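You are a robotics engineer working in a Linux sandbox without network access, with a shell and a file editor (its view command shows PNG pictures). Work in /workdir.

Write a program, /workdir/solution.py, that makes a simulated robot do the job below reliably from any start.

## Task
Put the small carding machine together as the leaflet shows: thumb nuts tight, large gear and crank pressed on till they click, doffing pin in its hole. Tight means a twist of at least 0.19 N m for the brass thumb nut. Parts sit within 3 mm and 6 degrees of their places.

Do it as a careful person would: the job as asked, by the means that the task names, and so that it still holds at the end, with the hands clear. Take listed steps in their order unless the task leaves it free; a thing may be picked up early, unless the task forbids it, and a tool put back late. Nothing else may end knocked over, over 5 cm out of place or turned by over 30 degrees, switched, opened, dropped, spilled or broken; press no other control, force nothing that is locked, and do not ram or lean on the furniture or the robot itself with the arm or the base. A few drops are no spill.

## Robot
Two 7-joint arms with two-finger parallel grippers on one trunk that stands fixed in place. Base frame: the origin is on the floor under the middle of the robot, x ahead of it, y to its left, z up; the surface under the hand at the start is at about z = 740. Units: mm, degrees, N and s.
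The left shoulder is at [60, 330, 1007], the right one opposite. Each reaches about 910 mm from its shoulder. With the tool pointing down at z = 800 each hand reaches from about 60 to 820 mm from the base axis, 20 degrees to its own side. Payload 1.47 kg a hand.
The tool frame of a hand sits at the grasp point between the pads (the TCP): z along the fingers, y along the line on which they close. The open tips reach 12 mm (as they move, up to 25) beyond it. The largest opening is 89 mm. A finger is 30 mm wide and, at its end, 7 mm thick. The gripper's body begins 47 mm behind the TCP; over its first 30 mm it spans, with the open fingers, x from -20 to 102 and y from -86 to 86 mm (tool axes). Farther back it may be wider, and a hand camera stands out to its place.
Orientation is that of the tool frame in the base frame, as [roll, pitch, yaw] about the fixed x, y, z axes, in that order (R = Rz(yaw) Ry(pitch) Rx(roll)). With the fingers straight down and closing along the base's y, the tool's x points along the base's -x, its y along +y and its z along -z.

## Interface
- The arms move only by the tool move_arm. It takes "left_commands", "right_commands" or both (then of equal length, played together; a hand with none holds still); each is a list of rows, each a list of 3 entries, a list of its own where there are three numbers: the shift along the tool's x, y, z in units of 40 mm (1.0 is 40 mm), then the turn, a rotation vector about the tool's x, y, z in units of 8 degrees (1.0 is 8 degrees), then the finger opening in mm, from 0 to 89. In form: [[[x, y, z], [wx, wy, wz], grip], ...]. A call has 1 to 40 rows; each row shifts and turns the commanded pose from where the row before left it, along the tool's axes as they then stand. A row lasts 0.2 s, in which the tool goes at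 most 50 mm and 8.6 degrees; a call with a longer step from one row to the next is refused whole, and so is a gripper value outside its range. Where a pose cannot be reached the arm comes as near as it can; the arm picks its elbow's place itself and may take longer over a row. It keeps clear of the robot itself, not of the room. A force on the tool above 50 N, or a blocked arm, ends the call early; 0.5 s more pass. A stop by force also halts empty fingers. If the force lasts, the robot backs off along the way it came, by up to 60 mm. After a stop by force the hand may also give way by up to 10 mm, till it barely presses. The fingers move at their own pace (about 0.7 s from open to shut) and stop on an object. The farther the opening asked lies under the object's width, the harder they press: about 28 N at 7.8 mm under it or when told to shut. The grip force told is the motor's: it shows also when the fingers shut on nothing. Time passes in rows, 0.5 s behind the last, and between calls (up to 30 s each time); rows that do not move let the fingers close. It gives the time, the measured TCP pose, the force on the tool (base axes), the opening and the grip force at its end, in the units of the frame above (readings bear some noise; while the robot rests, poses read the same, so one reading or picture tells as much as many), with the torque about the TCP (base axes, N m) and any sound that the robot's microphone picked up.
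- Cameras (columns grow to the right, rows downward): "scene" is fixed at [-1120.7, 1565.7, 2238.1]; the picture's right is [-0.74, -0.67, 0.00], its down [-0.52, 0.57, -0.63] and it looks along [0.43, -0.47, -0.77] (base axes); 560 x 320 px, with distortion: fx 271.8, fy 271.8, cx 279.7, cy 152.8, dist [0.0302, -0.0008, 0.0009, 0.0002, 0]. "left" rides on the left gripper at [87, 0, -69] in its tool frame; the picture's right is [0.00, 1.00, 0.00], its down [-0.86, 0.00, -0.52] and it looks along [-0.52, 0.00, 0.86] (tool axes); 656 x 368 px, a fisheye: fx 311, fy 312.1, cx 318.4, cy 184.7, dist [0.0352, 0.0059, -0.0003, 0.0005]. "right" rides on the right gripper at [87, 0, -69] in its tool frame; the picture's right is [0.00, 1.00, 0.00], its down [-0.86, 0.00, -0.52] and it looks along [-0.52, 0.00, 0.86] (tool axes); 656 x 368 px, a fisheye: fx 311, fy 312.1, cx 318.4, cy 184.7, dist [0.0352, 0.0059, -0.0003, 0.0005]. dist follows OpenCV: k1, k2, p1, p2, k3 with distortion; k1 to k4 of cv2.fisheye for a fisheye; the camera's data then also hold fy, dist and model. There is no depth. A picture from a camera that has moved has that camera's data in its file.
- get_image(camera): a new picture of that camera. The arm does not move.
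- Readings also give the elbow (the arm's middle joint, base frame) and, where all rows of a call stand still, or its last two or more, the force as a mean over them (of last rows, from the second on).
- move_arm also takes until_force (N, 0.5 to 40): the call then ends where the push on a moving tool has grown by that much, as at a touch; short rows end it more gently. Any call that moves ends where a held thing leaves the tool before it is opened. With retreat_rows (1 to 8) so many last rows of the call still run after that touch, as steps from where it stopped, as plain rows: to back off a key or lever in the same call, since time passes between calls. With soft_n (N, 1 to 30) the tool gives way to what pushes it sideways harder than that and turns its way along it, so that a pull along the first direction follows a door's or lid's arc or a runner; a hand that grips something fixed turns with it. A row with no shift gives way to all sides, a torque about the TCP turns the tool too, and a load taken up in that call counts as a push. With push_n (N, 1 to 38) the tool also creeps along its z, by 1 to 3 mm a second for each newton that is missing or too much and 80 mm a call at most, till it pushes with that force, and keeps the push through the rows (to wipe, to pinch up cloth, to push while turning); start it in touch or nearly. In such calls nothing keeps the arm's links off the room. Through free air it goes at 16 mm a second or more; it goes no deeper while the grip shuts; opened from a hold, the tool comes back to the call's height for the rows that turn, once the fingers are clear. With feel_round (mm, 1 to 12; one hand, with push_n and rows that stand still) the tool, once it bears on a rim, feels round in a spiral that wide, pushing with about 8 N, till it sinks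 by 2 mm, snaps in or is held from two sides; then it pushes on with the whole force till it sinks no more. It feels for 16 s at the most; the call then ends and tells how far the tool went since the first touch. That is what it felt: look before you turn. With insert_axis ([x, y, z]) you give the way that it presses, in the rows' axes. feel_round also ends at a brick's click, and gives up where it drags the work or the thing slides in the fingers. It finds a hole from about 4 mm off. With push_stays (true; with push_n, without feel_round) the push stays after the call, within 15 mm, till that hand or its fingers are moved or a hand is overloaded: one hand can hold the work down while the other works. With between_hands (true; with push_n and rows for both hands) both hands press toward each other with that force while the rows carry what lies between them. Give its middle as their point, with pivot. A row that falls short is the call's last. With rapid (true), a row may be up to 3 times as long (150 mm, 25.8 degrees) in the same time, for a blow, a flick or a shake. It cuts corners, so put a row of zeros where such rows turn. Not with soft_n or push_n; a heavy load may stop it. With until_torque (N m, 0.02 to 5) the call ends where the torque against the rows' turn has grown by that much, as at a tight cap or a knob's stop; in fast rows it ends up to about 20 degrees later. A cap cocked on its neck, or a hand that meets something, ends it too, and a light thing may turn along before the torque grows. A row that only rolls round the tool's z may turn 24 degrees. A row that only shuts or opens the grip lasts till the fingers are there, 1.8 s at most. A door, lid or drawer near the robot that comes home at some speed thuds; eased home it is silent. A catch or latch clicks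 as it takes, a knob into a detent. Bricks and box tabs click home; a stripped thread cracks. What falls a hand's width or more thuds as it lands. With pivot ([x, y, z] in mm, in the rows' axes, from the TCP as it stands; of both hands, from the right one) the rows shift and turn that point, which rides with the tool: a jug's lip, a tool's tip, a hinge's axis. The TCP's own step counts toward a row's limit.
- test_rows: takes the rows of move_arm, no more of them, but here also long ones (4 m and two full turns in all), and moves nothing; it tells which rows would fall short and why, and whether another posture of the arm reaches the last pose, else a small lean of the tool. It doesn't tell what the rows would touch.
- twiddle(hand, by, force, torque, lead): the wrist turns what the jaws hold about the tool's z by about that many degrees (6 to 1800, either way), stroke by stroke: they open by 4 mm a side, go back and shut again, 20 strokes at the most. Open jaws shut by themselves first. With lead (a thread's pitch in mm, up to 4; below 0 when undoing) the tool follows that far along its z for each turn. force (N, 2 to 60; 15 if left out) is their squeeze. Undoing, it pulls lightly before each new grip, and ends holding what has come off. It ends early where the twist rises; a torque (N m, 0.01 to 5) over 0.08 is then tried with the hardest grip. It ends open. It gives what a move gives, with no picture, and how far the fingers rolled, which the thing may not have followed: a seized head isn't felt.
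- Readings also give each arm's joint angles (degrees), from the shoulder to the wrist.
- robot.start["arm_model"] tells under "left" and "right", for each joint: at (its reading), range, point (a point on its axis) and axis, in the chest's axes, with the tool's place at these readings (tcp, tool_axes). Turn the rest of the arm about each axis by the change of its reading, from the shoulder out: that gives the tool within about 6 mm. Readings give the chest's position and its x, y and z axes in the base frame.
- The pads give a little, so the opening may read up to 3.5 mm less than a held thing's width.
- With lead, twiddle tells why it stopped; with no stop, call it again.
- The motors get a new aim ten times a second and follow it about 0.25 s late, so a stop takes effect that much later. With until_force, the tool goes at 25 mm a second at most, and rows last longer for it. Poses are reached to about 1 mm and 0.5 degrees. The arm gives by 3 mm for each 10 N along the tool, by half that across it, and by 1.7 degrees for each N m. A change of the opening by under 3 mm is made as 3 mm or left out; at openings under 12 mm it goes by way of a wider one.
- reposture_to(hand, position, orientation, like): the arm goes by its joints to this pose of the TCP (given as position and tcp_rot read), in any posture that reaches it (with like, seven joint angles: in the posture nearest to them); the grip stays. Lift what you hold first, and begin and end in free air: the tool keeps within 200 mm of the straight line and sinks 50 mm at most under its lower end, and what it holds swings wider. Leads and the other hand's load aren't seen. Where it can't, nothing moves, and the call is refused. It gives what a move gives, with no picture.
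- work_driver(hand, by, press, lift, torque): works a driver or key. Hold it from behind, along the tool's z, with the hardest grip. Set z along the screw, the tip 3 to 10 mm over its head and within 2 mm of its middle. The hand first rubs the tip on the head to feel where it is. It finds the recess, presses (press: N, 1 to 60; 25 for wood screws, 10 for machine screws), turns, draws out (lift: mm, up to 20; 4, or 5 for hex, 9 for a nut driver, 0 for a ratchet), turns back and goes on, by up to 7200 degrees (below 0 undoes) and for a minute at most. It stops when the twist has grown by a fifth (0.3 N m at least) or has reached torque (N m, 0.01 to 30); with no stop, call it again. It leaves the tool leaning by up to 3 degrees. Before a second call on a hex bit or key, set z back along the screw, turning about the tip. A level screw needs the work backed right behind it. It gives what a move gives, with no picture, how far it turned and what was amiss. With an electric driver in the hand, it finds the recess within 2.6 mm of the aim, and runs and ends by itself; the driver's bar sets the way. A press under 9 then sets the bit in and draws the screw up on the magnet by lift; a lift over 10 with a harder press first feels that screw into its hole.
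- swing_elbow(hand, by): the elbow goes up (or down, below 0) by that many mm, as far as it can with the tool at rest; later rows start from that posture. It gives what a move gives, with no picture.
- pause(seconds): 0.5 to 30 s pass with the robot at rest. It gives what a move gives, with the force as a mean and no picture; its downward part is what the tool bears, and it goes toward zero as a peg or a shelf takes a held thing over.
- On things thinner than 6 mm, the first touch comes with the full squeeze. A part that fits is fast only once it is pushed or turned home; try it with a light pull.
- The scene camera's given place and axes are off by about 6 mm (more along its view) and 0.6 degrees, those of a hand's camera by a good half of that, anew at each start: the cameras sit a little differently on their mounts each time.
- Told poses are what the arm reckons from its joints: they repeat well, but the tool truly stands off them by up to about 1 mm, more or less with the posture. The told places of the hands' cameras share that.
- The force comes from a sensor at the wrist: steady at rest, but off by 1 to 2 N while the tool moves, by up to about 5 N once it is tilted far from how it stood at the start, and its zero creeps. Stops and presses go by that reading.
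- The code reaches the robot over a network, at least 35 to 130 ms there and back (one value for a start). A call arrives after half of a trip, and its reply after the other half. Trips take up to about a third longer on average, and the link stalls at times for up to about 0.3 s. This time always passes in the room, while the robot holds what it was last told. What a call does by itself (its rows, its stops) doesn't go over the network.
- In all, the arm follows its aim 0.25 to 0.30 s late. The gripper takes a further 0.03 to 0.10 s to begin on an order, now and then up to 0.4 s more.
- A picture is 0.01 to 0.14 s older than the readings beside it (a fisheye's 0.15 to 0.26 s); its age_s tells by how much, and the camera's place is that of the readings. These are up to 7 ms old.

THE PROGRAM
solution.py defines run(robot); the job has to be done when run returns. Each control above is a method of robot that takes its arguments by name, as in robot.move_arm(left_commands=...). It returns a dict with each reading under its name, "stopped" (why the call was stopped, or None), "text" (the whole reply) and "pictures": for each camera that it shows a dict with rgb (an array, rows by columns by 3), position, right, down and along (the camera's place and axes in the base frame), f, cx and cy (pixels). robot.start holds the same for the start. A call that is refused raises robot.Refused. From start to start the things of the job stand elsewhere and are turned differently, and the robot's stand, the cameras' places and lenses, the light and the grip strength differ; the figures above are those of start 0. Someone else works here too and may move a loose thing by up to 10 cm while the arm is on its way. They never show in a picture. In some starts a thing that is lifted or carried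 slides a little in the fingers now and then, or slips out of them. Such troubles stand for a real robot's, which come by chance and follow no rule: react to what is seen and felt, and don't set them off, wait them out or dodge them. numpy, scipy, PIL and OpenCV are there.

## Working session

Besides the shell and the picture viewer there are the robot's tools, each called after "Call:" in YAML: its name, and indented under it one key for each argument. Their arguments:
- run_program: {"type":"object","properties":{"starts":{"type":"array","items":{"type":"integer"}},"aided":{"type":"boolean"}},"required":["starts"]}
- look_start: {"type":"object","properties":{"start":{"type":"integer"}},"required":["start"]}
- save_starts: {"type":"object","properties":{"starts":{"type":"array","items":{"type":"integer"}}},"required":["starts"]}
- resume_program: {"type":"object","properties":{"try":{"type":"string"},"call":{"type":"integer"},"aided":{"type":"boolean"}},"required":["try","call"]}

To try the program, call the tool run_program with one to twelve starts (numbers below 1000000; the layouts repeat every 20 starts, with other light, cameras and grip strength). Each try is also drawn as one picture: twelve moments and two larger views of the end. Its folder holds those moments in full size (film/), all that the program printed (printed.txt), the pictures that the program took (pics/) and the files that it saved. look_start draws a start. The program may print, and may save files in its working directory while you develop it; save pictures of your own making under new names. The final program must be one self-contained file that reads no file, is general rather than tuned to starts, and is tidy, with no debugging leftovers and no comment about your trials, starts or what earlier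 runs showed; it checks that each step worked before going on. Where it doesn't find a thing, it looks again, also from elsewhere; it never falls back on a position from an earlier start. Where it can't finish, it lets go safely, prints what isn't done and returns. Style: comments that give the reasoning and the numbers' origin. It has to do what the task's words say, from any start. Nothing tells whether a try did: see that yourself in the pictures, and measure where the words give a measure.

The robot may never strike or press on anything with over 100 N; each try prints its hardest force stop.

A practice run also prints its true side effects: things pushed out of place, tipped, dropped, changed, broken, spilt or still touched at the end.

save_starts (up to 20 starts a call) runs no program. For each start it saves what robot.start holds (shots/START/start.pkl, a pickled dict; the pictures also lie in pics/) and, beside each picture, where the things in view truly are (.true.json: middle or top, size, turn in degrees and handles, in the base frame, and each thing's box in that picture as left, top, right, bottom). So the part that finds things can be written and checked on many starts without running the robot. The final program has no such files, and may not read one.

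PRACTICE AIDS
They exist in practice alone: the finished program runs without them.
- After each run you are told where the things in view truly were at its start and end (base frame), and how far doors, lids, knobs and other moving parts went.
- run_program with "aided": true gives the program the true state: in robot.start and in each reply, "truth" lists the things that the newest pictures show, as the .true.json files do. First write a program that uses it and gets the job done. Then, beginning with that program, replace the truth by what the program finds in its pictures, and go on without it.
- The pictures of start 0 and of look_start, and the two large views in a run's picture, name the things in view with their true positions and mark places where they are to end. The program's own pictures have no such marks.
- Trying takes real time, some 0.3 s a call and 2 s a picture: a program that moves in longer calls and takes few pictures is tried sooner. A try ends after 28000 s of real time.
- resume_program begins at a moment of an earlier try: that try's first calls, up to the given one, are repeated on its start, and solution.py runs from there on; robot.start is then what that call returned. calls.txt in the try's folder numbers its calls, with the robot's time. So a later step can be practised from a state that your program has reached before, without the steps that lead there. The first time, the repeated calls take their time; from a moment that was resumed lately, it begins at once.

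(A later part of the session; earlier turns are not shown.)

```bash
cd /workdir; cat src/60_bench*
```

```text
# ----------------------------------------------------------------------------
# The bench: what stands where, and planning round it. Costs are in points; one
# point is about as bad as tilting a grasp by 15 degrees.
# ----------------------------------------------------------------------------

NEVER = np.inf
STANDOFF = 45  # from here a grasp is approached with the force watched
HOVER = 25  # a part is looked at this far before it can touch its seat
TRAVEL_ROOM = 15
STEEPEST = 72  # degrees of the tool from upright; beyond, the hand meets the table
JOINT_LIMITS = np.array([165, 108, 180, 176, 165, 165, 166])  # 5 to 10 degrees inside the arm's ranges
JOINT_EASE = np.array([120, 80, 180, 150, 80, 125, 100])  # beyond these the arm starts to swing its elbow

REGRASP_COST = 5
FRAME_LIFT = 24  # over the trays' rims, which are 12.5 high
FRAME_SPARE = 18  # by which the jaws are wider than the frame's bars as they near them
FOOTPRINT = np.array([(x, y, 0) for x in np.linspace(-160, 160, 33) for y in np.linspace(-70, 70, 15)
                      if abs(x) == 160 or abs(y) == 70])  # the frame's outline

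Move = collections.namedtuple("Move", "arm grasp opening goal")


def cheapest(options, further):
    """Of (cost, option) pairs, the option that is cheapest with its further cost added, and that total."""
    best, least = None, NEVER
    for cost, option in sorted(options, key=lambda pair: pair[0]):
        if cost >= least:
            break
        cost += further(option)
        if cost < least:
            best, least = option, cost
    return best, least


def tilt_of(T):
    return angle_between(T[..., :3, 2], -Z)


def tightness(room):
    return NEVER if room < 0.5 else 0.7 * max(0, 5 - room)


def release_width(grasp):
    """Clear of the part, and not under the 12 mm that the jaws can go to directly."""
    return max(grasp.width + 6, 12)


@functools.cache
def layings(kind, number):
    """The grasps with which a thing can be laid in one of its flat rests. The hand stays as upright as
    the thing's lean allows, and where a finger would touch the table first, the thing falls the last bit."""
    rest, found = kind.flat_rests[number], []
    for grasp in GRASPS[kind.name]:
        options = rest @ np.array(kind.twins) @ grasp.T
        T = options[np.argmin(tilt_of(options).round())]
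        lean = np.clip(tilt_of(T) - 30, 0, kind.lean if number == 0 or kind.period else 0)  # not on a round thing's rim
        T = pose(T[:3, 3], turn(unit(np.cross(T[:3, 2], -Z)), lean)[:3, :3] @ T[:3, :3]) if lean else T
        if tilt_of(T) < STEEPEST:
            lowest = apply(T @ inverse(grasp.T), kind.shape.skin)[:, 2].min()
            fall = max(lowest + 2 - apply(T, hand_shape(round(release_width(grasp))).corners)[:, 2].min(), 0)
            if fall < 14:
                found.append(grasp._replace(cost=grasp.cost + tilt_of(T) / 30 + lean / 15 + fall / 4,
                                            final=False, put=inverse(rest) @ moved(T, (fall - lowest) * Z)))
    return found


class Bench:
    def __init__(self, robot):
        self.robot, self.arms = robot, [Arm(robot, "left"), Arm(robot, "right")]
        self.things, self.trays, self.frame, self.room = [], [], None, None
        self.frame_known_to = None  # the arm that has looked at it since it last moved
        self.failed = []  # (arm, tool pose) of grasps that came to nothing

    def others(self, *left_out):
        return [thing for thing in self.things if thing not in left_out]

    def loose(self, name):
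        return [thing for thing in self.things if thing.kind.name == name and thing.seat is None]

    def move_frame(self, T):
        self.frame.T = T
        for thing in self.things:
            if thing.seat is not None:
                thing.T = T @ thing.seat

    def strain(self, arm, T):
        """The cost of the arm's posture at a pose, or at an array of them. Wrist and elbow stand
        out by about 60 and 120 mm."""
        joints, elbow, wrist, reached = arm.posture(T)
        possible = (reached & (np.abs(joints) < JOINT_LIMITS).all(-1) & (joints[..., 5] > 10)
                    & (self.room.space(wrist) > 70) & (elbow[..., 1] > self.room.low[1] + 145))
        stretch = np.maximum(np.linalg.norm(wrist - arm.shoulder, axis=-1) - 600, 0)
        across = np.maximum(-arm.outward * T[..., 1, 3] - 80, 0)  # into the other arm's half of the table
        return np.where(possible, (np.maximum(np.abs(joints) - JOINT_EASE, 0).sum(-1) + stretch + across) / 20, NEVER)

    def space(self, shape, T, obstacles, enough):
        corners = apply(T, shape.corners if len(shape.boxes) else shape.skin[::7])
        room = min(enough, corners[:, 2].min() - TABLE, self.room.space(corners).min() - 8)
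        return room if room < -3 else clearance(shape, T, obstacles, room)

    def hand_room(self, arm, T, opening, obstacles, enough=5):
        hands = [Thing(hand_shape(89), other.T) for other in self.arms if other is not arm]
        return self.space(hand_shape(round(opening)), T, obstacles + hands, enough)

    def travel_room(self, arm, T):
        """The room for the hand, with what it holds, at T."""
        obstacles = self.others(arm.held)
        room = min(self.hand_room(arm, T, width, obstacles, TRAVEL_ROOM)
                   for width in {round(arm.width), round(arm.width if arm.held else arm.grip)})
        return min(room, self.space(arm.held.shape, T @ arm.hold, obstacles, TRAVEL_ROOM)) if arm.held else room

    def route(self, arm, goal):
        """Waypoints to the goal: straight if there is room, else over the top, and no higher than
        needed, as what slips should not fall far. The last 70 mm of a descent are straight down."""
        def raised(T, z):
            inward = unit((arm.shoulder - T[:3, 3]) * (1, 1, 0))
            poses = [moved(T, Z * (z - T[2, 3]) + back * inward) for back in (0, 30, 60, 100, -40, 160, 240)]
            return next((P for P in poses if self.strain(arm, P) < NEVER), poses[0])

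        needed = min(self.travel_room(arm, arm.T), self.travel_room(arm, goal)) - 1
        low, high = min(arm.T[2, 3], goal[2, 3] + 70), max(arm.T[2, 3], goal[2, 3])
        for z in [*np.arange(low, high - 15, 50), *high + np.array([0, 30, 60, 100, 150, 210, 280])]:
            via = [raised(T, z) for T in (arm.T, goal) if T[2, 3] < z - 3]
            poses = [T for A, B in zip([arm.T, *via], [*via, goal]) for T in arm.path(A, B, 15, 8)]
            if arm.posture(np.array(poses)).reached.all() and all(self.travel_room(arm, T) >= needed for T in poses):
                return [*via, goal]
        raise Trouble(f"no way for the {arm.side} arm")

    def viewpoint(self, arm, point, yaw, height):
        """A pose with the tool about so high over a point and the camera looking at it along yaw."""
        inward = unit((arm.shoulder - point) * (1, 1, 0))
        options = [(up / 40 + abs(back) / 30 + abs(turned) / 12, down(*point + back * inward + Z * (height + up), yaw + turned))
                   for up in (0, 30, 60, 100, 150) for back in (0, 40, 80, 130, 200, -40, -80) for turned in (0, -20, 20, -45, 45)]
        T, _ = cheapest(options, lambda T: self.strain(arm, T) + (self.travel_room(arm, T) < TRAVEL_ROOM and NEVER))
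        if T is None:
            raise Trouble(f"the {arm.side} arm finds no place to look from")
        return T

    def plan(self, thing, choice, goals, way, lead):
        """The cheapest move that takes a thing by one of a choice of grasps to one of the goals, which it
        nears by lead from the direction way; and its cost."""
        arms, obstacles = self.arms, self.others(thing)
        choice = [grasp for grasp in choice if tilt_of(thing.T @ grasp.T) < STEEPEST]
        if not choice or not goals:
            return None, NEVER
        picks = thing.T @ np.array([grasp.T for grasp in choice])
        puts = np.array(goals)[:, None] @ np.array([grasp.put for grasp in choice])
        costs = np.array([grasp.cost for grasp in choice]) + (tilt_of(picks) + tilt_of(puts) - tilt_of(puts).min(0)) / 30
        costs = np.array([
            costs + self.bad_luck(arm, picks)
            + np.maximum(self.strain(arm, picks), self.strain(arm, picks @ shift(0, 0, -STANDOFF)))
            + np.maximum(self.strain(arm, puts), self.strain(arm, moved(puts, way * (lead + HOVER)))) for arm in arms])

        known = {}

        def room_cost(arm, opening, poses):
            """Round things have many grasps that come to the same poses of the hand, so these are remembered."""
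            key = arm, opening, (np.round(poses, 2) + 0).tobytes()
            if key not in known:
                costs = (tightness(self.hand_room(arm, T, opening, obstacles)) for T in poses)
                known[key] = NEVER if (first := next(costs)) == NEVER else max(first, *costs)
            return known[key]

        @functools.cache
        def pick_cost(arm, k):
            """The cost of the room round a grasp, and the best opening: 6 mm a side to spare, or else 3."""
            options = [(NEVER, 0)]
            for opening, cost in (choice[k].width + 12, 0), (choice[k].width + 6, 1):
                if clearance(hand_shape(round(opening)), picks[k], [thing], 1) > 0.5:
                    poses = [picks[k] @ shift(0, 0, -back) for back in (0, 20, STANDOFF)]
                    options.append((cost + room_cost(arm, opening, poses), opening))
            return min(options)

        def further(option):
            a, g, k = option
            T, cost = puts[g, k], pick_cost(arms[a], k)[0]
            return cost if cost == NEVER else cost + room_cost(
                arms[a], release_width(choice[k]), [T, moved(T, way * lead / 2), T @ shift(0, 0, -20)])

        best, cost = cheapest(zip(costs[costs < NEVER], np.argwhere(costs < NEVER)), further)
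        if best is None:
            return None, NEVER
        a, g, k = best
        return Move(arms[a], choice[k], pick_cost(arms[a], k)[1], goals[g]), cost

    def bad_luck(self, arm, picks):
        """The cost of grasps that are much like ones that came to nothing."""
        return sum(4 * ((np.linalg.norm((picks - T)[:, :3, 3], axis=1) < 8) & (dot(picks[:, :3, 0], T[:3, 0]) > 0.94))
                   for who, T in self.failed if who is arm)

    def plan_direct(self, thing, seat):
        """The move that takes a thing to its seat in one grasp, and its cost."""
        F = self.frame.T
        goals = [F @ pose(seat.way * seat.stop) @ seat.T @ twin for twin in thing.kind.twins]
        choice = [grasp._replace(put=grasp.T) for grasp in GRASPS[seat.name] if grasp.final]
        return self.plan(thing, choice, goals, F[:3, :3] @ seat.way, seat.lead - seat.stop)

    def plan_next(self, thing, seat, stages=2):
        """The next move that gets a thing nearer to its seat, and the cost of all the way there. Where it
        can't well be taken straight there, it is laid on a free place first: the usual way up if that can
        be done, else any way from which it can."""
        best, least = self.plan_direct(thing, seat)
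        for number, rest in enumerate(thing.kind.flat_rests[:None if stages > 1 else stages]):
            if least < (REGRASP_COST + 3 if number == 0 else NEVER):
                break
            goals = self.free_places(thing, rest)
            for _ in range(6):
                move, cost = self.plan(thing, layings(thing.kind, number), goals, Z, 10)
                if move is None or cost + REGRASP_COST >= least:
                    break
                origin, thing.T = thing.T, move.goal
                cost += REGRASP_COST + self.plan_next(thing, seat, min(number, 1))[1]
                thing.T = origin
                if cost < least:
                    best, least = move, cost
                goals = [T for T in goals if np.greater(thing.kind.deviation(T, move.goal), (10, 40)).any()]
        return best, least

    def distances(self, above, obstacles):
        """A function that tells how far points lie, in plan, from whatever stands higher than above."""
        cell, low = 2.5, self.room.low - 300
        free = np.ones(np.int32((self.room.high + 300 - low) / cell), np.uint8)

        def cells(points):
            index = np.clip(np.int32((points[..., :2] - low) / cell), 0, np.array(free.shape) - 1)
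            return index[..., 0], index[..., 1]

        for thing in obstacles:
            points = apply(thing.T, thing.shape.skin)
            free[cells(points[points[:, 2] > TABLE + above])] = 0
        away = cv2.distanceTransform(free, cv2.DIST_L2, 5) * cell
        return lambda points: away[cells(points)]

    def free_places(self, thing, rest):
        """Poses of a thing on free spots of the table: the nearest to it, and the nearest to the frame.
        The hand's knuckles stand out by 70 mm, so spots that are as far from tall things come first."""
        if thing.shape is BRUSH and rest[2, 2] > 0.5:  # it topples on its bristles, so it is laid across the rails
            return [self.frame.T @ shift(-62, 0, RAIL_TOP - 13) @ twin for twin in thing.kind.twins]
        away, tall = (self.distances(above, self.others(thing)) for above in (0, 40))
        grid = plan_grid(self.room.low, (740, self.room.high[1]), 20, TABLE).reshape(-1, 3)
        grid = grid[(away(grid) > 36) & (self.room.inset(grid) > 55) & (self.room.space(grid) > 110)]
        centred = moved(rest, -apply(rest, thing.shape.middle) * (1, 1, 0))
        turned = np.array([turn(Z, yaw) @ centred for yaw in range(0, 360, 30)])
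        points = apply_each(turned, thing.shape.skin[::1 + len(thing.shape.skin) // 60]) + grid[:, None, None]
        fits = ((away(points) > 18) & (self.room.inset(points) > 25) & (self.room.space(points) > 25)).all(-1)
        spots = []
        for centre in thing.middle, self.frame.middle:
            wanted = len(spots) + 4
            for k in np.argsort(np.linalg.norm(grid - centre, axis=1) + 8 * np.maximum(75 - tall(grid), 0)):
                if len(spots) < wanted and fits[k].any() and all(np.linalg.norm(grid[k] - grid[j]) > 70 for j in spots):
                    spots.append(k)
        return [moved(T, grid[k]) for k in spots for T in turned[fits[k]]]

    def frame_place(self):
        """Where the frame is best built on: gear side toward the right arm, all studs in easy reach,
        best of the left one, and room on both sides for the hands."""
        right = self.arms[1]
        places = np.array([self.frame.T] + [standing(self.room.low[0] + x, y, TABLE, yaw) for x in range(170, 300, 10)
                                            for y in range(-120, 150, 10) for yaw in range(-5, 16, 5)])
        low, tall = (self.distances(above, self.others(self.frame)) for above in (0, 25))
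        outline = apply_each(places, FOOTPRINT)
        room = np.minimum.reduce([low(outline), self.room.inset(outline) + 10, self.room.space(outline) - 25]).min(1)
        beside = apply_each(places, np.array([(x, y, 0) for x in range(-80, 121, 20) for y in (-150, -110, 95)]))
        costs = np.where(room > 12, np.maximum(35 - room, 0) / 10, NEVER) + np.maximum(35 - tall(beside).min(1), 0) / 10
        costs += np.linalg.norm((places - self.frame.T)[:, :3, 3], axis=1) / 200 + (np.arange(len(places)) > 0)
        for x, y in itertools.product(STUDS_X, SIDES):
            by_left, by_right = (self.strain(arm, places @ down(x, y, 160, 150 * arm.outward)) for arm in self.arms)
            costs += np.minimum(np.minimum(by_left, by_right + 4), 40)
        for seat in SEATS:
            if seat.way[1]:
                costs += np.minimum(self.strain(right, places @ seat.T @ GRASPS[seat.name][0].T), 20) / 4
            elif seat.name == "drum":
                holds, picks = map(np.array, zip(*[(grasp.T, grasp.cost) for grasp in GRASPS["drum"] if grasp.final]))
                picks = picks + sum(self.strain(right, drum.T @ holds) for drum in self.loose("drum"))
                costs += np.minimum((picks + self.strain(right, (places @ seat.T)[:, None] @ holds)).min(1), 20)
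        return places[np.argmin(costs)]

    def frame_paths(self, goal):
        """Ways for the frame to its goal, lifted over the trays' rims and turning either way round, each
        with its cost. The turn goes on evenly, and dynamic programming finds the shifts that keep it
        clearest of things."""
        cell, half = 10, 32
        tall = self.distances(FRAME_LIFT - 6, self.others(self.frame))
        start, yaw = self.frame.T[:3, 3], heading(self.frame.T[:3, 0])
        grid = plan_grid(start - cell * half, start + cell * (half + 0.5), cell, TABLE + FRAME_LIFT)
        stride = 0.05 * np.hypot(*np.mgrid[-1:2, -1:2])

        @functools.cache
        def crowding(yaw):
            points = grid[:, :, None] + apply(turn(Z, yaw), FOOTPRINT)
            room = np.minimum.reduce([tall(points), self.room.space(points) - 10, self.room.inset(points) + 50]).min(-1)
            return (np.maximum(35 - room, 0) / 15) ** 2 + 10 * np.maximum(5 - room, 0)

        short = wrap(heading(goal[:3, 0]) - yaw)
        for angle in [short] + [short - 360 * np.sign(short)] * int(abs(short) > 60):
            yaws = yaw + np.r_[np.zeros(12), np.linspace(0, angle, int(abs(angle) / 4) + 2), np.full(25, angle)]
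            totals = [np.full(grid.shape[:2], 1e6)]
            totals[0][half, half] = 0
            for value in yaws[1:]:
                totals.append(ndimage.grey_erosion(totals[-1], structure=-stride) + crowding(value))
            cells = [np.clip(np.int32(np.round((goal[:2, 3] - start[:2]) / cell)) + half, 0, 2 * half)]
            for total in totals[-2::-1]:
                i, j = cells[-1]
                around = np.pad(total, 1, constant_values=1e6)[i:i + 3, j:j + 3] + stride
                cells.append(cells[-1] + np.unravel_index(np.argmin(around), (3, 3)) - 1)
            states = np.array([(*grid[tuple(c)], value) for c, value in zip(cells[::-1], yaws)])
            states = states[np.r_[True, np.diff(states, axis=0).any(1)]]
            states[1:-1] = (states[:-2] + states[1:-1] + states[2:]) / 3
            yield np.array([standing(*state) for state in states]), totals[-1][tuple(cells[0])]

    def plan_carry(self, goal):
        """The frame's path to its goal, and a grasp for each hand. Where the arms would cross on the
        way, the path ends early on a free spot, from which the frame is taken anew."""
        def strain(arm, tools):
            # A jump in the last joint's angle would be a pass through its stop.
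            jump = np.abs(np.diff(arm.posture(tools).joints[:, 6])).max(initial=0) > 90
            return NEVER if jump else self.strain(arm, np.r_[tools, moved(tools[[0, -1]], 60 * Z)]).max()

        def further(option):
            path, pair = option
            left, right = (arm.limbs(path @ grasp.T) for arm, grasp in zip(self.arms, pair))
            apart = np.linalg.norm(left[:, None] - right, axis=-1).min() - 117  # the limbs' thickness
            cost = tightness(apart / 10) + sum(strain(arm, path @ grasp.T) for arm, grasp in zip(self.arms, pair))
            hands = [Thing(hand_shape(round(grasp.width + FRAME_SPARE)), grasp.T) for grasp in pair]
            return cost if cost == NEVER else cost + sum(
                tightness(min(self.space(hand.shape, F @ hand.T, self.others(self.frame), 10) - 5
                              for F in (self.frame.T, *path[::3], moved(path[-1], -FRAME_LIFT * Z)))) for hand in hands)

        low, paths = self.distances(0, self.others(self.frame)), []
        for path, cost in self.frame_paths(goal):
            outlines = apply_each(path, FOOTPRINT)
            free = np.minimum(low(outlines), self.room.inset(outlines) + 10).min(1) > 8
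            paths += [(cost + len(path) / 30, path)] + [
                (cost + 40 + gap(path[k], goal)[1] / 10, path[:k + 1]) for k in range(len(path) // 4, len(path) - 1) if free[k]]
        best, _ = cheapest([(cost, (path, pair)) for cost, path in paths if cost < 100
                            for pair in FRAME_GRASPS + [pair[::-1] for pair in FRAME_GRASPS]], further)
        if best is None:
            raise Trouble("no way was found to turn the frame")
        return best
```

```bash
cd /workdir; cat src/70_job*
```

```text
# ----------------------------------------------------------------------------
# The job.
# ----------------------------------------------------------------------------

ATTEMPTS = 10  # for each step, counting the moves that only lay a part anew
REPEATS = 3  # of one and the same trouble
SEATED = 2.0  # mm short of its seat at which a part counts as home; the task allows 3
CLICK_TRAVEL = 6  # the same for a part that is yet to be pressed over its catch
TIGHT = 0.25  # N m: a third over what the task asks, and within what the fingers' friction gives
# Offsets along the frame's x and y at which a part that meets an edge is tried again: across the
# walls while it is still high, and all round once it is low enough for its grooves or studs.
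LOW = 14
HIGH_HOPS = np.array([(0, y) for y in (1.5, -1.5, 3, -3, 4.5, -4.5)])
LOW_HOPS = np.array([(r * np.cos(a), r * np.sin(a)) for r, n in ((1.1, 6), (2.1, 10)) for a in np.arange(n) * 2 * np.pi / n])


class Assembler(Inspector):
    placed = None  # the part that is in its seat but not yet checked, and the move that brought it
    bracing = False

    def close_on(self, arm, thing, grasp):
        """From the standoff, go gently to a grasp and close the fingers on the thing."""
        T = thing.T @ grasp.T
        self.failed.append((arm, T))
        arm.go(T @ shift(0, 0, -22), 12)
        if arm.creep(T, 5, 4) and gap(arm.T, T)[0] > 2:
            raise Trouble(f"the fingers met something on their way to the {thing.kind.name}")
        # The pads centre the thing between them; along them, it stays where it lay.
        x, _, z = (inverse(arm.T) @ T)[:3, 3]
        arm.jaws(0)
        if not -3.5 < arm.width - grasp.width < 3 or arm.width < 1:
            raise Trouble(f"the fingers did not close on the {thing.kind.name}")
        self.failed.pop()
        arm.held, arm.grasp, arm.hold, arm.origin = thing, grasp, shift(x, 0, z) @ inverse(grasp.T), thing.T
        arm.way_out = Z

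    def let_go(self, arm):
        arm.held = None
        arm.jaws(release_width(arm.grasp))
        arm.back_off(-STANDOFF * arm.T[:3, 2])

    def together(self, paths, **options):
        """Move hands at once, each through its poses; gives the reason if they were stopped."""
        rows = {f"{arm.side}_commands": arm.rows_through(poses) for arm, poses in paths.items()}
        reply = self.robot.move_arm(**rows, **options)
        for arm in paths:
            arm.read(reply)
        return reply["stopped"]

    def carry_frame(self, places, force):
        """Both hands make the frame's own moves from wherever they are, so they don't work against each other."""
        for first in range(0, len(places) - 1, 40):
            start, *rest = places[first:first + 41]
            stopped = self.together({arm: [F @ inverse(start) @ arm.T for F in rest] for arm in self.arms}, until_force=force)
            if stopped:
                raise Trouble(f"the frame did not get through: {stopped}")

    def lower_frame(self):
        flat = standing(*self.frame.T[:2, 3], TABLE, heading(self.frame.T[:3, 0]))
        drops = {arm: (arm.T - flat @ inverse(arm.hold))[2, 3] + 1.5 for arm in self.arms if arm.held}
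        self.together({arm: [moved(arm.T, -Z * drop * k / 10) for k in range(1, 11)] for arm, drop in drops.items()},
                      until_force=18)
        for arm in drops:
            self.let_go(arm)
        self.move_frame(flat)

    def place_frame(self):
        """Bring the frame to where it is built on. It weighs 18 N, which is more than one hand may carry."""
        def stands_at(goal):
            return np.less(gap(goal, self.frame.T), (15, 6)).all() and self.frame.T[2, 3] < TABLE + 1.5

        self.sight_frame(self.frame_known_to or self.arms[0])
        goal = self.frame_place()
        if stands_at(goal):
            return True
        path, pair = self.plan_carry(goal)
        for arm in self.arms:
            self.park(arm)
        for arm, grasp in zip(self.arms, pair):
            arm.grip = grasp.width + FRAME_SPARE
            self.visit(arm, self.frame.T @ grasp.T @ shift(0, 0, -60))
            self.check_frame(arm.look())
        self.frame_known_to, start = None, self.frame.T
        for arm, grasp in zip(self.arms, pair):
            self.close_on(arm, self.frame, grasp)
        self.carry_frame([between(start, path[0], k / 8) for k in range(9)], 25)
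        self.carry_frame(path, 18)
        self.lower_frame()
        self.sight_frame(self.arms[0])
        return stands_at(goal)

    def check_frame(self, picture):
        """In place, half of its edges or more are borne out; chance does so for a third."""
        others = self.others(self.frame)
        if picture.shows_enough(self.frame, others) and agreement(FRAME, self.frame.T, [picture], others, 2.5) < 0.36:
            self.frame_known_to = None
            raise Trouble("the frame is not where it was")

    def choose(self, seat):
        """The loose part that is easiest to bring to this seat, and the arm for it."""
        if not self.loose(seat.name):
            self.survey_again()
        if not self.loose(seat.name):
            raise Trouble(f"no {seat.name} was found")
        plans = {thing: self.plan_direct(thing, seat) for thing in self.loose(seat.name)}
        thing = min(plans, key=lambda thing: plans[thing][1] - 5 * thing.worth)
        move, cost = plans[thing]
        return thing, move.arm if cost < REGRASP_COST + 3 else self.arms[int(thing.middle[1] < 0)]

    def fetch(self, seat):
        """Pick up a part for this seat; gives the move that it is held for."""
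        thing, arm = self.choose(seat)
        for _ in range(3):
            self.sight_frame(arm)
            pictures = self.examine(arm, thing)
            if not pictures:
                self.things.remove(thing)
                raise Trouble(f"the {seat.name} is gone")
            move, _ = self.plan_next(thing, seat)
            if move is None:
                raise Trouble(f"no way was found to grip the {seat.name}")
            if move.arm is arm:
                break
            arm = move.arm
        else:
            self.sight_frame(arm)
            pictures = []
        before = thing.T
        arm.grip = move.opening
        self.visit(arm, thing.T @ move.grasp.T @ shift(0, 0, -STANDOFF))
        picture = arm.look()
        others = self.others(thing)
        if (not self.refit(thing, pictures + [picture]) or thing.kind.deviation(thing.T, before)[0] > 4
                or picture.shows_enough(thing, others) and worth(thing.kind, thing.T, [picture], others) < 0.4 * thing.kind.sure):
            raise Trouble(f"the {seat.name} is not where it was")
        unladen = arm.force[2]
        self.close_on(arm, thing, move.grasp)
        if arm.creep(moved(arm.T, 35 * Z), 15, 5):
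            arm.check_grip()
            raise Trouble(f"the {seat.name} is stuck")
        arm.load, arm.snapped = np.clip(unladen - arm.force[2], 0, 5), False
        return move

    def check_hold(self, arm):
        """Look how the part sits in the fingers; gives the picture. It can turn about the closing line and
        slide along the pads as well, but the more a fit has of that, the more clearly better it has to be."""
        thing, picture = arm.held, arm.look()
        pivot = arm.T @ shift(0, 0, finger_tip(arm.width) - 5)
        fits = [fit(thing.shape, thing.T, [picture], np.array([slide, 0.2, slide, 0.2, swivel, 0.2]), pivot,
                    searches=int(swivel > 1)) for slide, swivel in ((0.5, 0.4), (0.5, 6), (3, 5))]
        scores = [agreement(thing.shape, T, [picture], within=2) for T in fits]
        if max(scores) < 0.42:
            raise Trouble(f"the {thing.kind.name} has shifted in the fingers")
        thing.T = fits[np.argmax(np.subtract(scores, (0, 0.06, 0.12)))]
        arm.hold = inverse(arm.T) @ thing.T
        picture.blinds.append(Thing(thing.shape, thing.T))
        return picture

    def lay_down(self, move):
        arm, thing, T = move.arm, move.arm.held, move.goal @ move.grasp.put
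        self.visit(arm, moved(T, 35 * Z))
        arm.creep(moved(T, -5 * Z), 3 + arm.load)
        self.let_go(arm)
        thing.T = move.goal

    def put_back(self, arm):
        """The part may have swung round in the fingers, so all the way is gone by feel."""
        arm.creep(moved(arm.T, 40 * arm.way_out), 15, 5)
        arm.check_grip()
        arm.way_out, goal = Z, arm.origin @ inverse(arm.hold)
        arm.travel(self.route(arm, moved(goal, Z * max(35, (arm.T - goal)[2, 3]))), 0.5, until_force=8)
        arm.creep(moved(goal, -10 * Z), 4 + arm.load, 5)
        arm.check_grip()
        self.let_go(arm)

    def brace(self, seat):
        """Set the left fingers against the far wall, in line with the push."""
        left = self.arms[0]
        left.grip = 50
        options = [self.frame.T @ down(seat.T[0, 3], 99, 88.5, yaw) for yaw in (90, -90)]
        T, _ = cheapest([(self.strain(left, T), T) for T in options],
                        lambda T: tightness(self.hand_room(left, T, left.grip, self.things)))
        if T is None:
            raise Trouble("there is no room to hold the frame")
        self.visit(left, T)
        self.bracing = True
        if not left.creep(moved(T, -20 * self.frame.T[:3, 1]), 3, 1.5):
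            raise Trouble("the frame is not where it was")

    def unbrace(self):
        """The left arm gives under the push, so the frame may have slid by some mm."""
        self.bracing, self.frame_known_to = False, None
        self.arms[0].back_off(14 * self.frame.T[:3, 1])
        self.park(self.arms[0])

    def feel_in(self, arm, seat):
        way, start = self.frame.T[:3, :3] @ seat.way, arm.T
        arm.play(arm.still(3), push_n=seat.push, feel_round=3, insert_axis=(-way @ arm.T[:3, :3]).tolist())
        if np.linalg.norm(np.cross((arm.T - start)[:3, 3], way)) > 2.5:  # it may have dragged the frame along
            self.frame_known_to = None

    def insert(self, seat, move):
        """Bring the held part to its seat, as far as it is to be brought in the fingers."""
        arm = move.arm
        local, lead = inverse(self.frame.T) @ move.goal, seat.lead - seat.stop
        way = self.frame.T[:3, :3] @ seat.way
        home = CLICK_TRAVEL if seat.name in CLICKING else SEATED

        def tool(out, x=0, y=0):
            return moved(self.frame.T @ shift(x, y) @ local, way * out) @ inverse(arm.hold)

        def short():
            return (arm.T - tool(0))[:3, 3] @ way

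        def press(*hop):
            """Till a part is low, nothing should take its weight."""
            if short() < LOW + 6 or not arm.creep(tool(LOW - 2, *hop), 3.5, 2):
                arm.creep(tool(-1.5, *hop), 4 + arm.load * way[2], 2)

        def hop_about(hops, low, high):
            """Gives the hop that was tried last, if any."""
            last = np.zeros(2)
            for hop in hops:
                if low < short() < high:
                    arm.go(tool(short() + 3, *hop), 1.5)
                    press(*hop)
                    last = hop
            return last

        self.visit(arm, tool(lead + HOVER))
        arm.way_out = way
        for _ in range(2):
            self.check_frame(self.check_hold(arm))
            if self.strain(arm, tool(0)) == NEVER or self.hand_room(
                    arm, tool(0), release_width(arm.grasp), self.others(arm.held)) < -1:
                raise Trouble(f"the {seat.name} has shifted in the fingers")
            arm.go(tool(lead + 6), 6)
            press()
            if not seat.push:
                hop_about(LOW_HOPS + hop_about(HIGH_HOPS, LOW, lead + 4), SEATED, min(LOW, lead + 4))
            elif SEATED < short() < lead + 4 or seat.name in CLICKING:
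                self.feel_in(arm, seat)
            arm.check_grip()
            if short() <= home:
                if seat.name == "pan":  # drawn against the end board, its front can't stay on the lip there
                    arm.creep(tool(0, -2), 3, 1)
                arm.held.seat, self.placed = pose(-seat.way * seat.stop) @ local, (arm.held, move)
                return
            arm.back_off(way * (lead + HOVER - short()))
            if self.frame_known_to is None:
                break
        raise Trouble(f"the {seat.name} did not go in")

    def tighten(self, arm):
        """The thread's pitch is 1 mm, a nut takes some six turns, and a call's 20 strokes make over two."""
        arm.held = None
        for _ in range(4):
            stopped = arm.read(arm.robot.twiddle(hand=arm.side, by=1800, lead=1.0, torque=TIGHT))
            arm.grip = arm.width
            if stopped:
                break
        arm.back_off(-STANDOFF * arm.T[:3, 2])
        return "torque asked" in (stopped or "")

    def press_home(self, arm, thing):
        """The pads' friction may not carry the whole push, so press on the hub's end with the shut fingers.
        A push fit takes up to 35 N."""
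        axis, face = thing.T[:3, 2], apply(thing.T, (0, 0, thing.shape.holes[:, 3].max()))
        arm.jaws(0)
        edge = apply(arm.T, (15 * np.sign(-axis @ arm.T[:3, 0]), 0, finger_tip(0)))
        T = moved(arm.T, face - edge)
        arm.go(moved(T, 10 * axis), 6)
        arm.creep(moved(T, -15 * axis), 4, 2)
        arm.play(arm.still(8), push_n=38)
        if not arm.snapped:
            arm.back_off(10 * axis)
            arm.creep(moved(arm.T, -45 * axis), 40, 1.5)
        arm.back_off(45 * axis)

    def fasten(self, seat):
        """Finish with the part that the fingers hold in its seat."""
        thing, (arm, *_) = self.placed
        if seat.name == "nut":
            thing.fast = self.tighten(arm)
            return
        self.let_go(arm)
        if seat.name in CLICKING and not arm.snapped:
            self.press_home(arm, thing)
        thing.fast = arm.snapped or seat.name not in CLICKING
        if self.bracing:
            self.unbrace()

    def take_hold_again(self, seat):
        thing, move = self.placed
        if seat.way[1]:
            self.brace(seat)
        move.arm.grip = release_width(move.grasp) + 2
        self.visit(move.arm, thing.T @ move.grasp.T @ shift(0, 0, -STANDOFF))
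        self.close_on(move.arm, thing, move.grasp)
        if seat.push:
            self.feel_in(move.arm, seat)

    def inspect(self, seat):
        """Look at the placed part; tells whether it is home and fast. It was felt to be in its seat, so a
        fit elsewhere has to be clearly better. A part that is not even on its way in is a loose thing again."""
        thing, (arm, *_) = self.placed
        self.sight_frame(arm)
        kind, others, way = thing.kind, self.others(thing), self.frame.T[:3, :3] @ seat.way
        thing.T = self.frame.T @ thing.seat
        pictures = self.views(arm, thing.middle, CLOSE_HEIGHT + 0.5 * kind.shape.radius + 20, (-35, 35))
        if seat.name == "crank":  # it swings with the drum
            thing.T = fit(CRANK, thing.T, pictures, np.array([0, 0, 0, 0, 0, 12]), thing.T, others)
            thing.seat = inverse(self.frame.T) @ thing.T
        near = fit(kind.shape, thing.T, pictures, np.array([0.7, 0.7, 0.5, 0.5, 0.5, 0.5]), others=others, searches=0)
        far = settle(kind, thing.T, pictures, others)
        worths = [worth(kind, T, pictures, others) for T in (near, far)]
        found = far if worths[1] > worths[0] + 0.08 else near
        out = (apply(found, kind.shape.middle) - thing.middle) @ way
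        in_line = max(worths) > 0.15 and np.less(kind.deviation(found, moved(thing.T, out * way)), (4.5, 8)).all()
        if in_line and out < 2.5 and thing.fast:
            self.placed = None
            return True
        if in_line and seat.push:
            thing.T = moved(thing.T, max(out, 0) * way)
            return False
        thing.T, thing.seat, self.placed = found, None, None
        raise Trouble(f"the {seat.name} does not sit right")

    def build(self, seat):
        """One try at a step; tells whether it is done."""
        if self.placed is None:
            move = self.fetch(seat)
            if not move.grasp.final:
                self.lay_down(move)
                return False
            if seat.way[1]:
                self.brace(seat)
            self.insert(seat, move)
        elif self.inspect(seat):
            return True
        else:
            self.take_hold_again(seat)
        self.fasten(seat)
        return self.inspect(seat)

    def recover(self):
        """Put back what the hands still hold, draw them clear, and look for what has slipped out."""
        self.frame_known_to, slipped = None, []
        if self.bracing:
            self.unbrace()
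        for arm in self.arms:
            if arm.held and (arm.empty or arm.held.seat is not None):
                slipped += [(arm, arm.held)] * (arm.held is not self.frame and arm.held.seat is None)
                arm.held = None
        if any(arm.held is self.frame for arm in self.arms):
            self.lower_frame()
        for arm in self.arms:
            if arm.held:
                self.put_back(arm)
            elif self.travel_room(arm, arm.T) < TRAVEL_ROOM:
                arm.jaws(max(arm.grip, arm.width + 6, 12))
                arm.creep(arm.T @ shift(0, 0, -STANDOFF), 10, 5)
        for arm, thing in slipped:
            thing.T = standing(*thing.middle[:2], TABLE) @ thing.kind.rests[0]
            self.engage(arm)
            if not self.look_round(arm, thing):
                self.things.remove(thing)

    def attempt(self, step):
        """Try a step till it is done."""
        troubles, troubled = collections.Counter(), False
        for _ in range(ATTEMPTS):
            try:
                if troubled:
                    self.recover()
                troubled = False
                if step():
                    return
            except (Trouble, self.robot.Refused) as trouble:
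                troubles[str(trouble)] += 1
                if troubles[str(trouble)] == REPEATS:
                    raise
                print(f"Trying again, as {trouble}.")
                troubled = True
        raise Trouble("it was tried too often")


def run(robot):
    job = Assembler(robot)
    steps = [("frame", job.place_frame)] + [(seat.name, functools.partial(job.build, seat)) for seat in SEATS]
    try:
        job.survey()
        while steps:
            job.attempt(steps[0][1])
            steps.pop(0)
        print("The carding machine is put together.")
    except (Trouble, robot.Refused) as trouble:
        print(f"Stopped, as {trouble}. Not done: {', '.join(name for name, _ in steps)}.")
    with contextlib.suppress(Trouble, robot.Refused):
        job.recover()
    for arm in job.arms:
        with contextlib.suppress(Trouble, robot.Refused):
            job.park(arm)
```

```bash
cd /workdir; cat src/65_looking* src/45_grasps*
```

```text
# ----------------------------------------------------------------------------
# Looking: the survey, and closer looks at single things.
# ----------------------------------------------------------------------------

# Views of the left hand, as (x, y, yaw); the right one's are their mirror images. They look from all
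# sides, which a camera's calibration needs. Those of a tray are from its middle.
OVERVIEW, OVERVIEW_Z = [(380, 250, 45), (480, 130, 90), (620, 240, 180), (480, 330, 270), (380, 300, 315)], 1130
TRAY_VIEWS = [(-30, 40, 270), (50, 0, 180), (-30, -70, 90), (-70, -20, 40)]
WIDE_HEIGHT, CLOSE_HEIGHT = 210, 70  # of the tool over what is looked at: all of the frame, or one part
TABLE_CORNERS = np.array([(150, -900), (1000, 900)])
GEAR_TRAY = {"drum", "roller", "small gear", "large gear", "crank"}  # packed in the right tray
FRAME_FLOORS = (30, 53, 88)  # heights at which what falls may stay: on a bar, in the pan, on the walls
LIKELY = 0.75  # the share of a kind's sure worth from which a thing is taken to be there


class Inspector(Bench):
    def visit(self, arm, goal):
        heavy = arm.held and arm.load > 2  # near the limit of the pads' friction
        arm.travel(self.route(arm, goal), 0.6 if heavy else 1)

    def park(self, arm):
        """High up over its own side, where the other arm can pass below."""
        spot = down(300, 380 * arm.outward, 1250, 180)
        if gap(arm.T, spot)[0] > 10:
            self.visit(arm, spot)

    def engage(self, arm):
        self.park(self.arms[self.arms[0] is arm])

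    def view(self, arm, point, yaw, height):
        self.visit(arm, self.viewpoint(arm, point, yaw, height))
        return arm.look()

    def views(self, arm, point, height, turns):
        """Pictures of a point, with the hand turned by so much from its easiest yaw; the nearest first."""
        easy = arm.easy_yaw(point)
        order = -1 if wrap(heading(-arm.T[:3, 0]) - easy) > 0 else 1
        return [self.view(arm, point, easy + angle, height) for angle in turns[::order]]

    def overview(self, arm):
        pictures = []
        for x, y, yaw in OVERVIEW:
            arm.reposture(down(x, y * arm.outward, OVERVIEW_Z, yaw * arm.outward))
            arm.rest()
            pictures.append(arm.look())
        arm.reposture(down(360, 330 * arm.outward, OVERVIEW_Z, 180))
        arm.tint = table_tint(pictures)
        for picture in pictures:
            picture.tint = arm.tint
        return pictures

    def survey(self):
        """Find the trays, the frame and the room, calibrate the cameras on them, and find the parts."""
        for arm in self.arms:
            arm.reposture(down(400, 300 * arm.outward, OVERVIEW_Z, 180))
        shots = {arm: self.overview(arm) for arm in self.arms}
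        overview = sum(shots.values(), [])
        trays = sorted(search(KINDS["tray"], 2, overview, *TABLE_CORNERS, []), key=lambda tray: -tray.T[1, 3])
        if len(trays) < 2:
            raise Trouble("the trays were not found")
        for arm, tray in zip(self.arms, trays):
            arm.mount = calibrate(shots[arm], [tray], [], 1)
        frames = search(KINDS["frame"], 1, overview, *TABLE_CORNERS, trays)
        if not frames:
            raise Trouble("the frame was not found")
        self.frame, self.trays, self.things = frames[0], trays, frames + trays
        self.room = Room(overview, self.things)
        for arm, tray in zip(self.arms, trays):
            self.engage(arm)
            shots[arm] += [self.view(arm, self.frame.T[:3, 3], 270 * arm.outward, 270)] + self.tray_views(arm, tray)
            for searches in 1, 0:
                arm.mount = calibrate(shots[arm], [tray, self.frame], self.things, searches)
            self.frame_known_to = arm
        self.find_parts(shots)

    def tray_views(self, arm, tray):
        return [self.view(arm, tray.T[:3, 3] + (x, y * arm.outward, 0), yaw * arm.outward, WIDE_HEIGHT)
                for x, y, yaw in TRAY_VIEWS]

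    def find_parts(self, shots):
        """Find all loose parts anew in each arm's pictures: round the tray they were packed in, else anywhere."""
        self.things = [thing for thing in self.things if thing.seat is not None or thing in (self.frame, *self.trays)]
        for everywhere in False, True:
            for name, kind in KINDS.items():
                count = kind.count - sum(thing.kind is kind for thing in self.things)
                if count:
                    side = name in GEAR_TRAY
                    pictures, middle = shots[self.arms[side]], self.trays[side].T[:2, 3]
                    where = (sum(shots.values(), []), self.room.low, self.room.high) if everywhere else (
                        pictures, middle - 260, middle + 260)
                    self.things += [thing for thing in search(kind, count, *where, self.things)
                                    if thing.worth > LIKELY * kind.sure]

    def survey_again(self):
        shots = {}
        for arm, tray in zip(self.arms, self.trays):
            self.engage(arm)
            self.visit(arm, down(400, 300 * arm.outward, OVERVIEW_Z, 180))
            shots[arm] = (self.overview(arm) + self.views(arm, self.frame.T[:3, 3], WIDE_HEIGHT, (-85, 85))
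                          + self.tray_views(arm, tray))
        self.fit_frame(self.arms[1], shots[self.arms[1]])
        self.find_parts(shots)

    def fit_frame(self, arm, pictures):
        """Fit the frame where it was; else search it round there, and at last allow for its lying on
        something. Tells whether it was found."""
        frame, others = self.frame, self.others(self.frame)
        flat = np.array([5, 5, 0, 0, 0, 2])
        for searching, slack in (False, flat), (True, flat), (False, flat + (0, 0, 6, 2, 2, 0)):
            middle = frame.T[:2, 3]
            for found in search(frame.kind, 1, pictures, middle - 150, middle + 150, self.trays) if searching else ():
                self.move_frame(found.T)
            for _ in range(2):
                self.move_frame(fit(FRAME, frame.T, pictures, slack, others=others))
            frame.worth = worth(frame.kind, frame.T, pictures, others)
            if frame.worth > frame.kind.sure:
                self.frame_known_to = arm
                return True
        return False

    def sight_frame(self, arm):
        """The arms' told poses differ by up to 2 mm, so each finds the frame for itself. Opposite
        views cancel what error is left in the camera's place."""
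        if self.frame_known_to is not arm:
            self.engage(arm)
            pictures = self.views(arm, self.frame.T[:3, 3], WIDE_HEIGHT, (-85, 85))
            if not self.fit_frame(arm, pictures) and not self.fit_frame(
                    arm, pictures + self.views(arm, self.frame.T[:3, 3], 330, (-110, 0, 110))):
                raise Trouble("the frame was not found")

    def refit(self, thing, pictures, around=0):
        """Fit a loose thing where it was; if that is in doubt, search it so far round there. Tells
        whether it was found."""
        kind, others, middle = thing.kind, self.others(thing), thing.middle[:2]
        T = settle(kind, thing.T, pictures, others)
        best = Thing(kind.shape, T, kind, worth(kind, T, pictures, others))
        if around and (best.worth < kind.sure or angle_between(T[2, :3], kind.rests[0][2, :3]) > 60):
            best, = search(kind, 1, pictures, middle - around, middle + around, others, [best])
        if around and best.worth < kind.sure and self.frame.shape.distance(
                apply(inverse(self.frame.T), [thing.middle]))[0] < around:
            best, = search(kind, 1, pictures, middle - around, middle + around, others, [best], FRAME_FLOORS)
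        if best.worth < LIKELY * kind.sure:
            return False
        thing.T, thing.worth = kind.levelled(best.T), best.worth
        return True

    def look_round(self, arm, thing):
        """Seek a thing that has been moved or has fallen; tells whether it was found."""
        return self.refit(thing, self.views(arm, thing.middle * (1, 1, 0) + TABLE * Z, WIDE_HEIGHT, (-100, 0, 100)), 170)

    def examine(self, arm, thing):
        """Close pictures that show a thing where it is now known to lie; none if it is gone."""
        for _ in range(2):
            middle = thing.middle
            pictures = self.views(arm, middle, CLOSE_HEIGHT + thing.top - middle[2] + 0.3 * thing.shape.radius, (-35, 35))
            if self.refit(thing, pictures, 30):
                return pictures
            if not self.look_round(arm, thing):
                break
        return None
# ----------------------------------------------------------------------------
# How the parts can be held, and where they go.
# ----------------------------------------------------------------------------

# T: the tool in the part's frame; width: the part's between the pads; cost: how much worse it is
# than the best one; final: whether the part can be built in when held so; put: the tool in the frame
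# of the part's goal as it lets go.
Grasp = collections.namedtuple("Grasp", "T width cost final put", defaults=[None])


def grasps(point, across, toward, width, depth, final=(), spins=(0, 180), slides=(0, -9, 9), cost=0, pitches=None):
    """Grasps of a point, with the pads closing across and the fingers pointing toward, their tips so
    deep beyond it. They may be spun about the fingers' direction, pitched about the closing line and
    slid along the pads' width. final lists the pitches fit for building in, the best first."""
    start = pose(point, np.array([np.cross(across, toward), across, toward]).T)
    best = final[0] if final else 0
    return [Grasp(start @ turn(Z, spin) @ turn(Y, pitch) @ shift(slide, 0, depth - finger_tip(width)), width,
                  cost + min(abs(pitch - best), 60) / 15 + abs(slide) / 5, pitch in final)
            for spin in spins for pitch in pitches or {*final, *range(-180, 180, 15)} for slide in slides]


def by_the_shaft(at, rolls, pitch, final=False):
    """Grasps across a shaft, rolled about it from upright and with the hand leaning off the part's body.
    The deeper the shaft lies between the pads, the further it can sag before it runs off them."""
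    return [grasp for roll in rolls for spin, lean in ((0, pitch * np.sign(at)), (180, -pitch * np.sign(at)))
            for depth in (17, 13, 9)
            for grasp in grasps((0, 0, at), apply(turn(Z, roll), X), apply(turn(Z, roll), -Y), 7.6 if at > 0 else 8.8, depth,
                                [lean] * final, [spin], [0], min(abs(abs(roll) - abs(rolls[0])) / 3, 5) + (17 - depth) / 5, [lean])]


def across_the_rail(at, roll):
    R = turn(X, roll)
    return grasps((at, 0, 6), apply(R, Y), apply(R, -Z), np.abs(apply(R, Y)) @ (0, 17.6, 12), 3, slides=[0],
                  cost=abs(at) / 40 + (roll % 90 > 0), pitches=[0, 180])


def by_the_corner(height, width, pitches, final=()):
    """Slanting grasps of a round thing that lies low, with the pads' corners just past its middle."""
    return grasps((0, 0, height), Y, -Z, width, 1, final, ROUND, (-9, 9), 2, pitches)


ROUND = range(0, 360, 15)
SLANTS = (-45, 45, -60, 60)  # for posts and pin that lie: they can't be stood on the table to be gripped anew
HUB_PITCHES = (-10, -15, -20)  # keep the wrist off the table while a gear goes on sideways
GRASPS = {
    "block": grasps((0, 0, 15), Y, -Z, 24.8, 5, [0], pitches=[0]) + grasps((0, 0, 11), Y, -Z, 24.8, -1, cost=1)
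    + grasps((0, 0, 11), X, -Z, 31.8, 2, cost=1) + grasps((0, 0, 11), Z, Y, 22, 0, cost=1),
    "pan": grasps((-47.6, 0, 24), X, -Z, 2.8, 10, [0]),
    # The drum is wider than the hand opens. Its 0.4 N m would twist its shaft between upright pads, which
    # hold 0.3 N m by friction; with the hand rolled, most of it bears on their faces instead.
    "drum": by_the_shaft(93, (65, -65, 60, -60, 55, -55, 50, -50), 12, True) + by_the_shaft(93, (50, -50, 35, -35), 0)
    + by_the_shaft(-66, (50, -50, 35, -35), 0),
    # Next to the drum there is no room for fingers round the roller.
    "roller": by_the_shaft(91, (15, -15, 20, -20, 10, -10, 0, 30, -30, 45, -45), 0, True)
    + by_the_shaft(-66, (0, 20, -20, 40, -40), 0) + grasps((0, 0, 0), X, -Y, 42.9, 8, pitches=[0, -30, 30]),
    "rail": [grasp for x in (-27, 27) for grasp in grasps((x, 0, 9), Y, -Z, 17.6, 3, [0], slides=[0])]
    + [grasp for x in (-90, -60, 0, 60, 90) for roll in (0, -20, 20, 90) for grasp in across_the_rail(x, roll)],
    "nut": grasps((0, 0, 12.3), Y, -Z, 26, 4.3, [0], ROUND, pitches=range(-90, 91, 15))
    + by_the_corner(12.3, 26, (135, -135, 150, -150)),
    "small gear": grasps((0, 0, 14.5), Y, -Z, 21.2, 3.1, HUB_PITCHES, ROUND, [0])
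    + grasps((0, 0, 5), Y, -Z, 37, 2.5, spins=range(0, 360, 30), cost=2),
    "large gear": grasps((0, 0, 20), Y, -Z, 25.4, 8, HUB_PITCHES, ROUND, [0])
    + [grasp for rim in (turn(Z, angle) for angle in ROUND)
       for grasp in grasps(apply(rim, (50, 0, 4)), Z, apply(rim, -X), 8, 8, slides=[0], cost=2, pitches=[0])],
    "crank": grasps((0, 0, 10), Y, -Z, 23.6, 4.5, HUB_PITCHES, (0, -30, 30), [0])
    + grasps((0, 0, 7.9), Z, Y, 15.8, 2, pitches=[0, 180], cost=1)
    + grasps((52, 0, 42), Y, -Z, 16, 4, spins=range(0, 360, 30), cost=1),
    "post": grasps((0, 0, 52), Y, -Z, 13.8, 6, (0, -15, 15), ROUND) + by_the_corner(48, 13.8, SLANTS, SLANTS),
    "brush": grasps((0, 0, 19.5), X, -Z, 22, 5.5, [0], slides=(0, -15, 15))
    + grasps((0, 0, 19.5), X, Z, 22, 2, cost=2, pitches=[0]) + grasps((0, 0, 13), Z, X, 26, 3, cost=2, pitches=(0, 180)),
    "pin": grasps((0, 0, 98), Y, -Z, 16.5, 7, (0, -15, 15), ROUND) + by_the_corner(98, 16.5, SLANTS, SLANTS)}
# Pairs of grasps that have the frame's middle between them: by its end bars, or by its walls.
FRAME_GRASPS = [pair for one, other in [
    [((-147.3, 0, 44), X, 24.7), ((148, 0, 27), X, 20)],
    *[[((near, y, 76), Y, 17.8), ((far, -y, 76), Y, 17.8)] for near, far in ((-125, 115), (-70, 95)) for y in (-WALL_Y, WALL_Y)]]
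    for pair in itertools.product(*[grasps(point, across, -Z, width, 7, slides=[0], pitches=[0])
                                    for point, across, width in (one, other)])]

# T: the part's place in the frame; way: the direction it comes from; lead: how far out it may first
# touch; stop: how far out it is let go; push: the force that takes it home, if it is felt in.
Seat = collections.namedtuple("Seat", "name T lead stop push way", defaults=(0, 0, Z))
SIDES = (-WALL_Y, WALL_Y)
ALONG_SHAFT = turn(X, 90)
HANGING = ALONG_SHAFT @ turn(Z, -90)
CLICKING = ("large gear", "crank")
# In the leaflet's order.
SEATS = [
    *[Seat("block", shift(x, y, 62.2), 22, push=10) for x in (DRUM_X, ROLLER_X) for y in SIDES],
    Seat("pan", shift(-97, 0, 50.2), 35),
    Seat("drum", shift(DRUM_X, 0, SHAFT_Z) @ ALONG_SHAFT, 60),
    Seat("roller", shift(ROLLER_X, 0, SHAFT_Z) @ ALONG_SHAFT, 30),
    # The roller is in the inner finger's way, so a rail slides the last bit down its studs by itself.
    *[Seat("rail", shift(20.5, y, WALL_TOP), 21, stop=11) for y in SIDES],
    # The thread takes a nut 3 mm down its stud.
    *[Seat("nut", shift(x, y, RAIL_TOP), 9, stop=5.8, push=5) for x, y in zip(STUDS_X * 2, SIDES + SIDES[::-1])],
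    Seat("small gear", shift(DRUM_X, -75, SHAFT_Z) @ HANGING, 33, push=12, way=-Y),
    Seat("large gear", shift(ROLLER_X, -75, SHAFT_Z) @ HANGING, 18, push=20, way=-Y),
    Seat("crank", shift(DRUM_X, -93, SHAFT_Z) @ HANGING, 15, push=20, way=-Y),
    *[Seat("post", shift(DRUM_X, y, RAIL_TOP - 10.5), 10.5, push=8) for y in SIDES],
    Seat("brush", shift(DRUM_X, 0, 132.8), 10),
    Seat("pin", shift(PIN_X, WALL_Y, 28), 56, push=6)]
```

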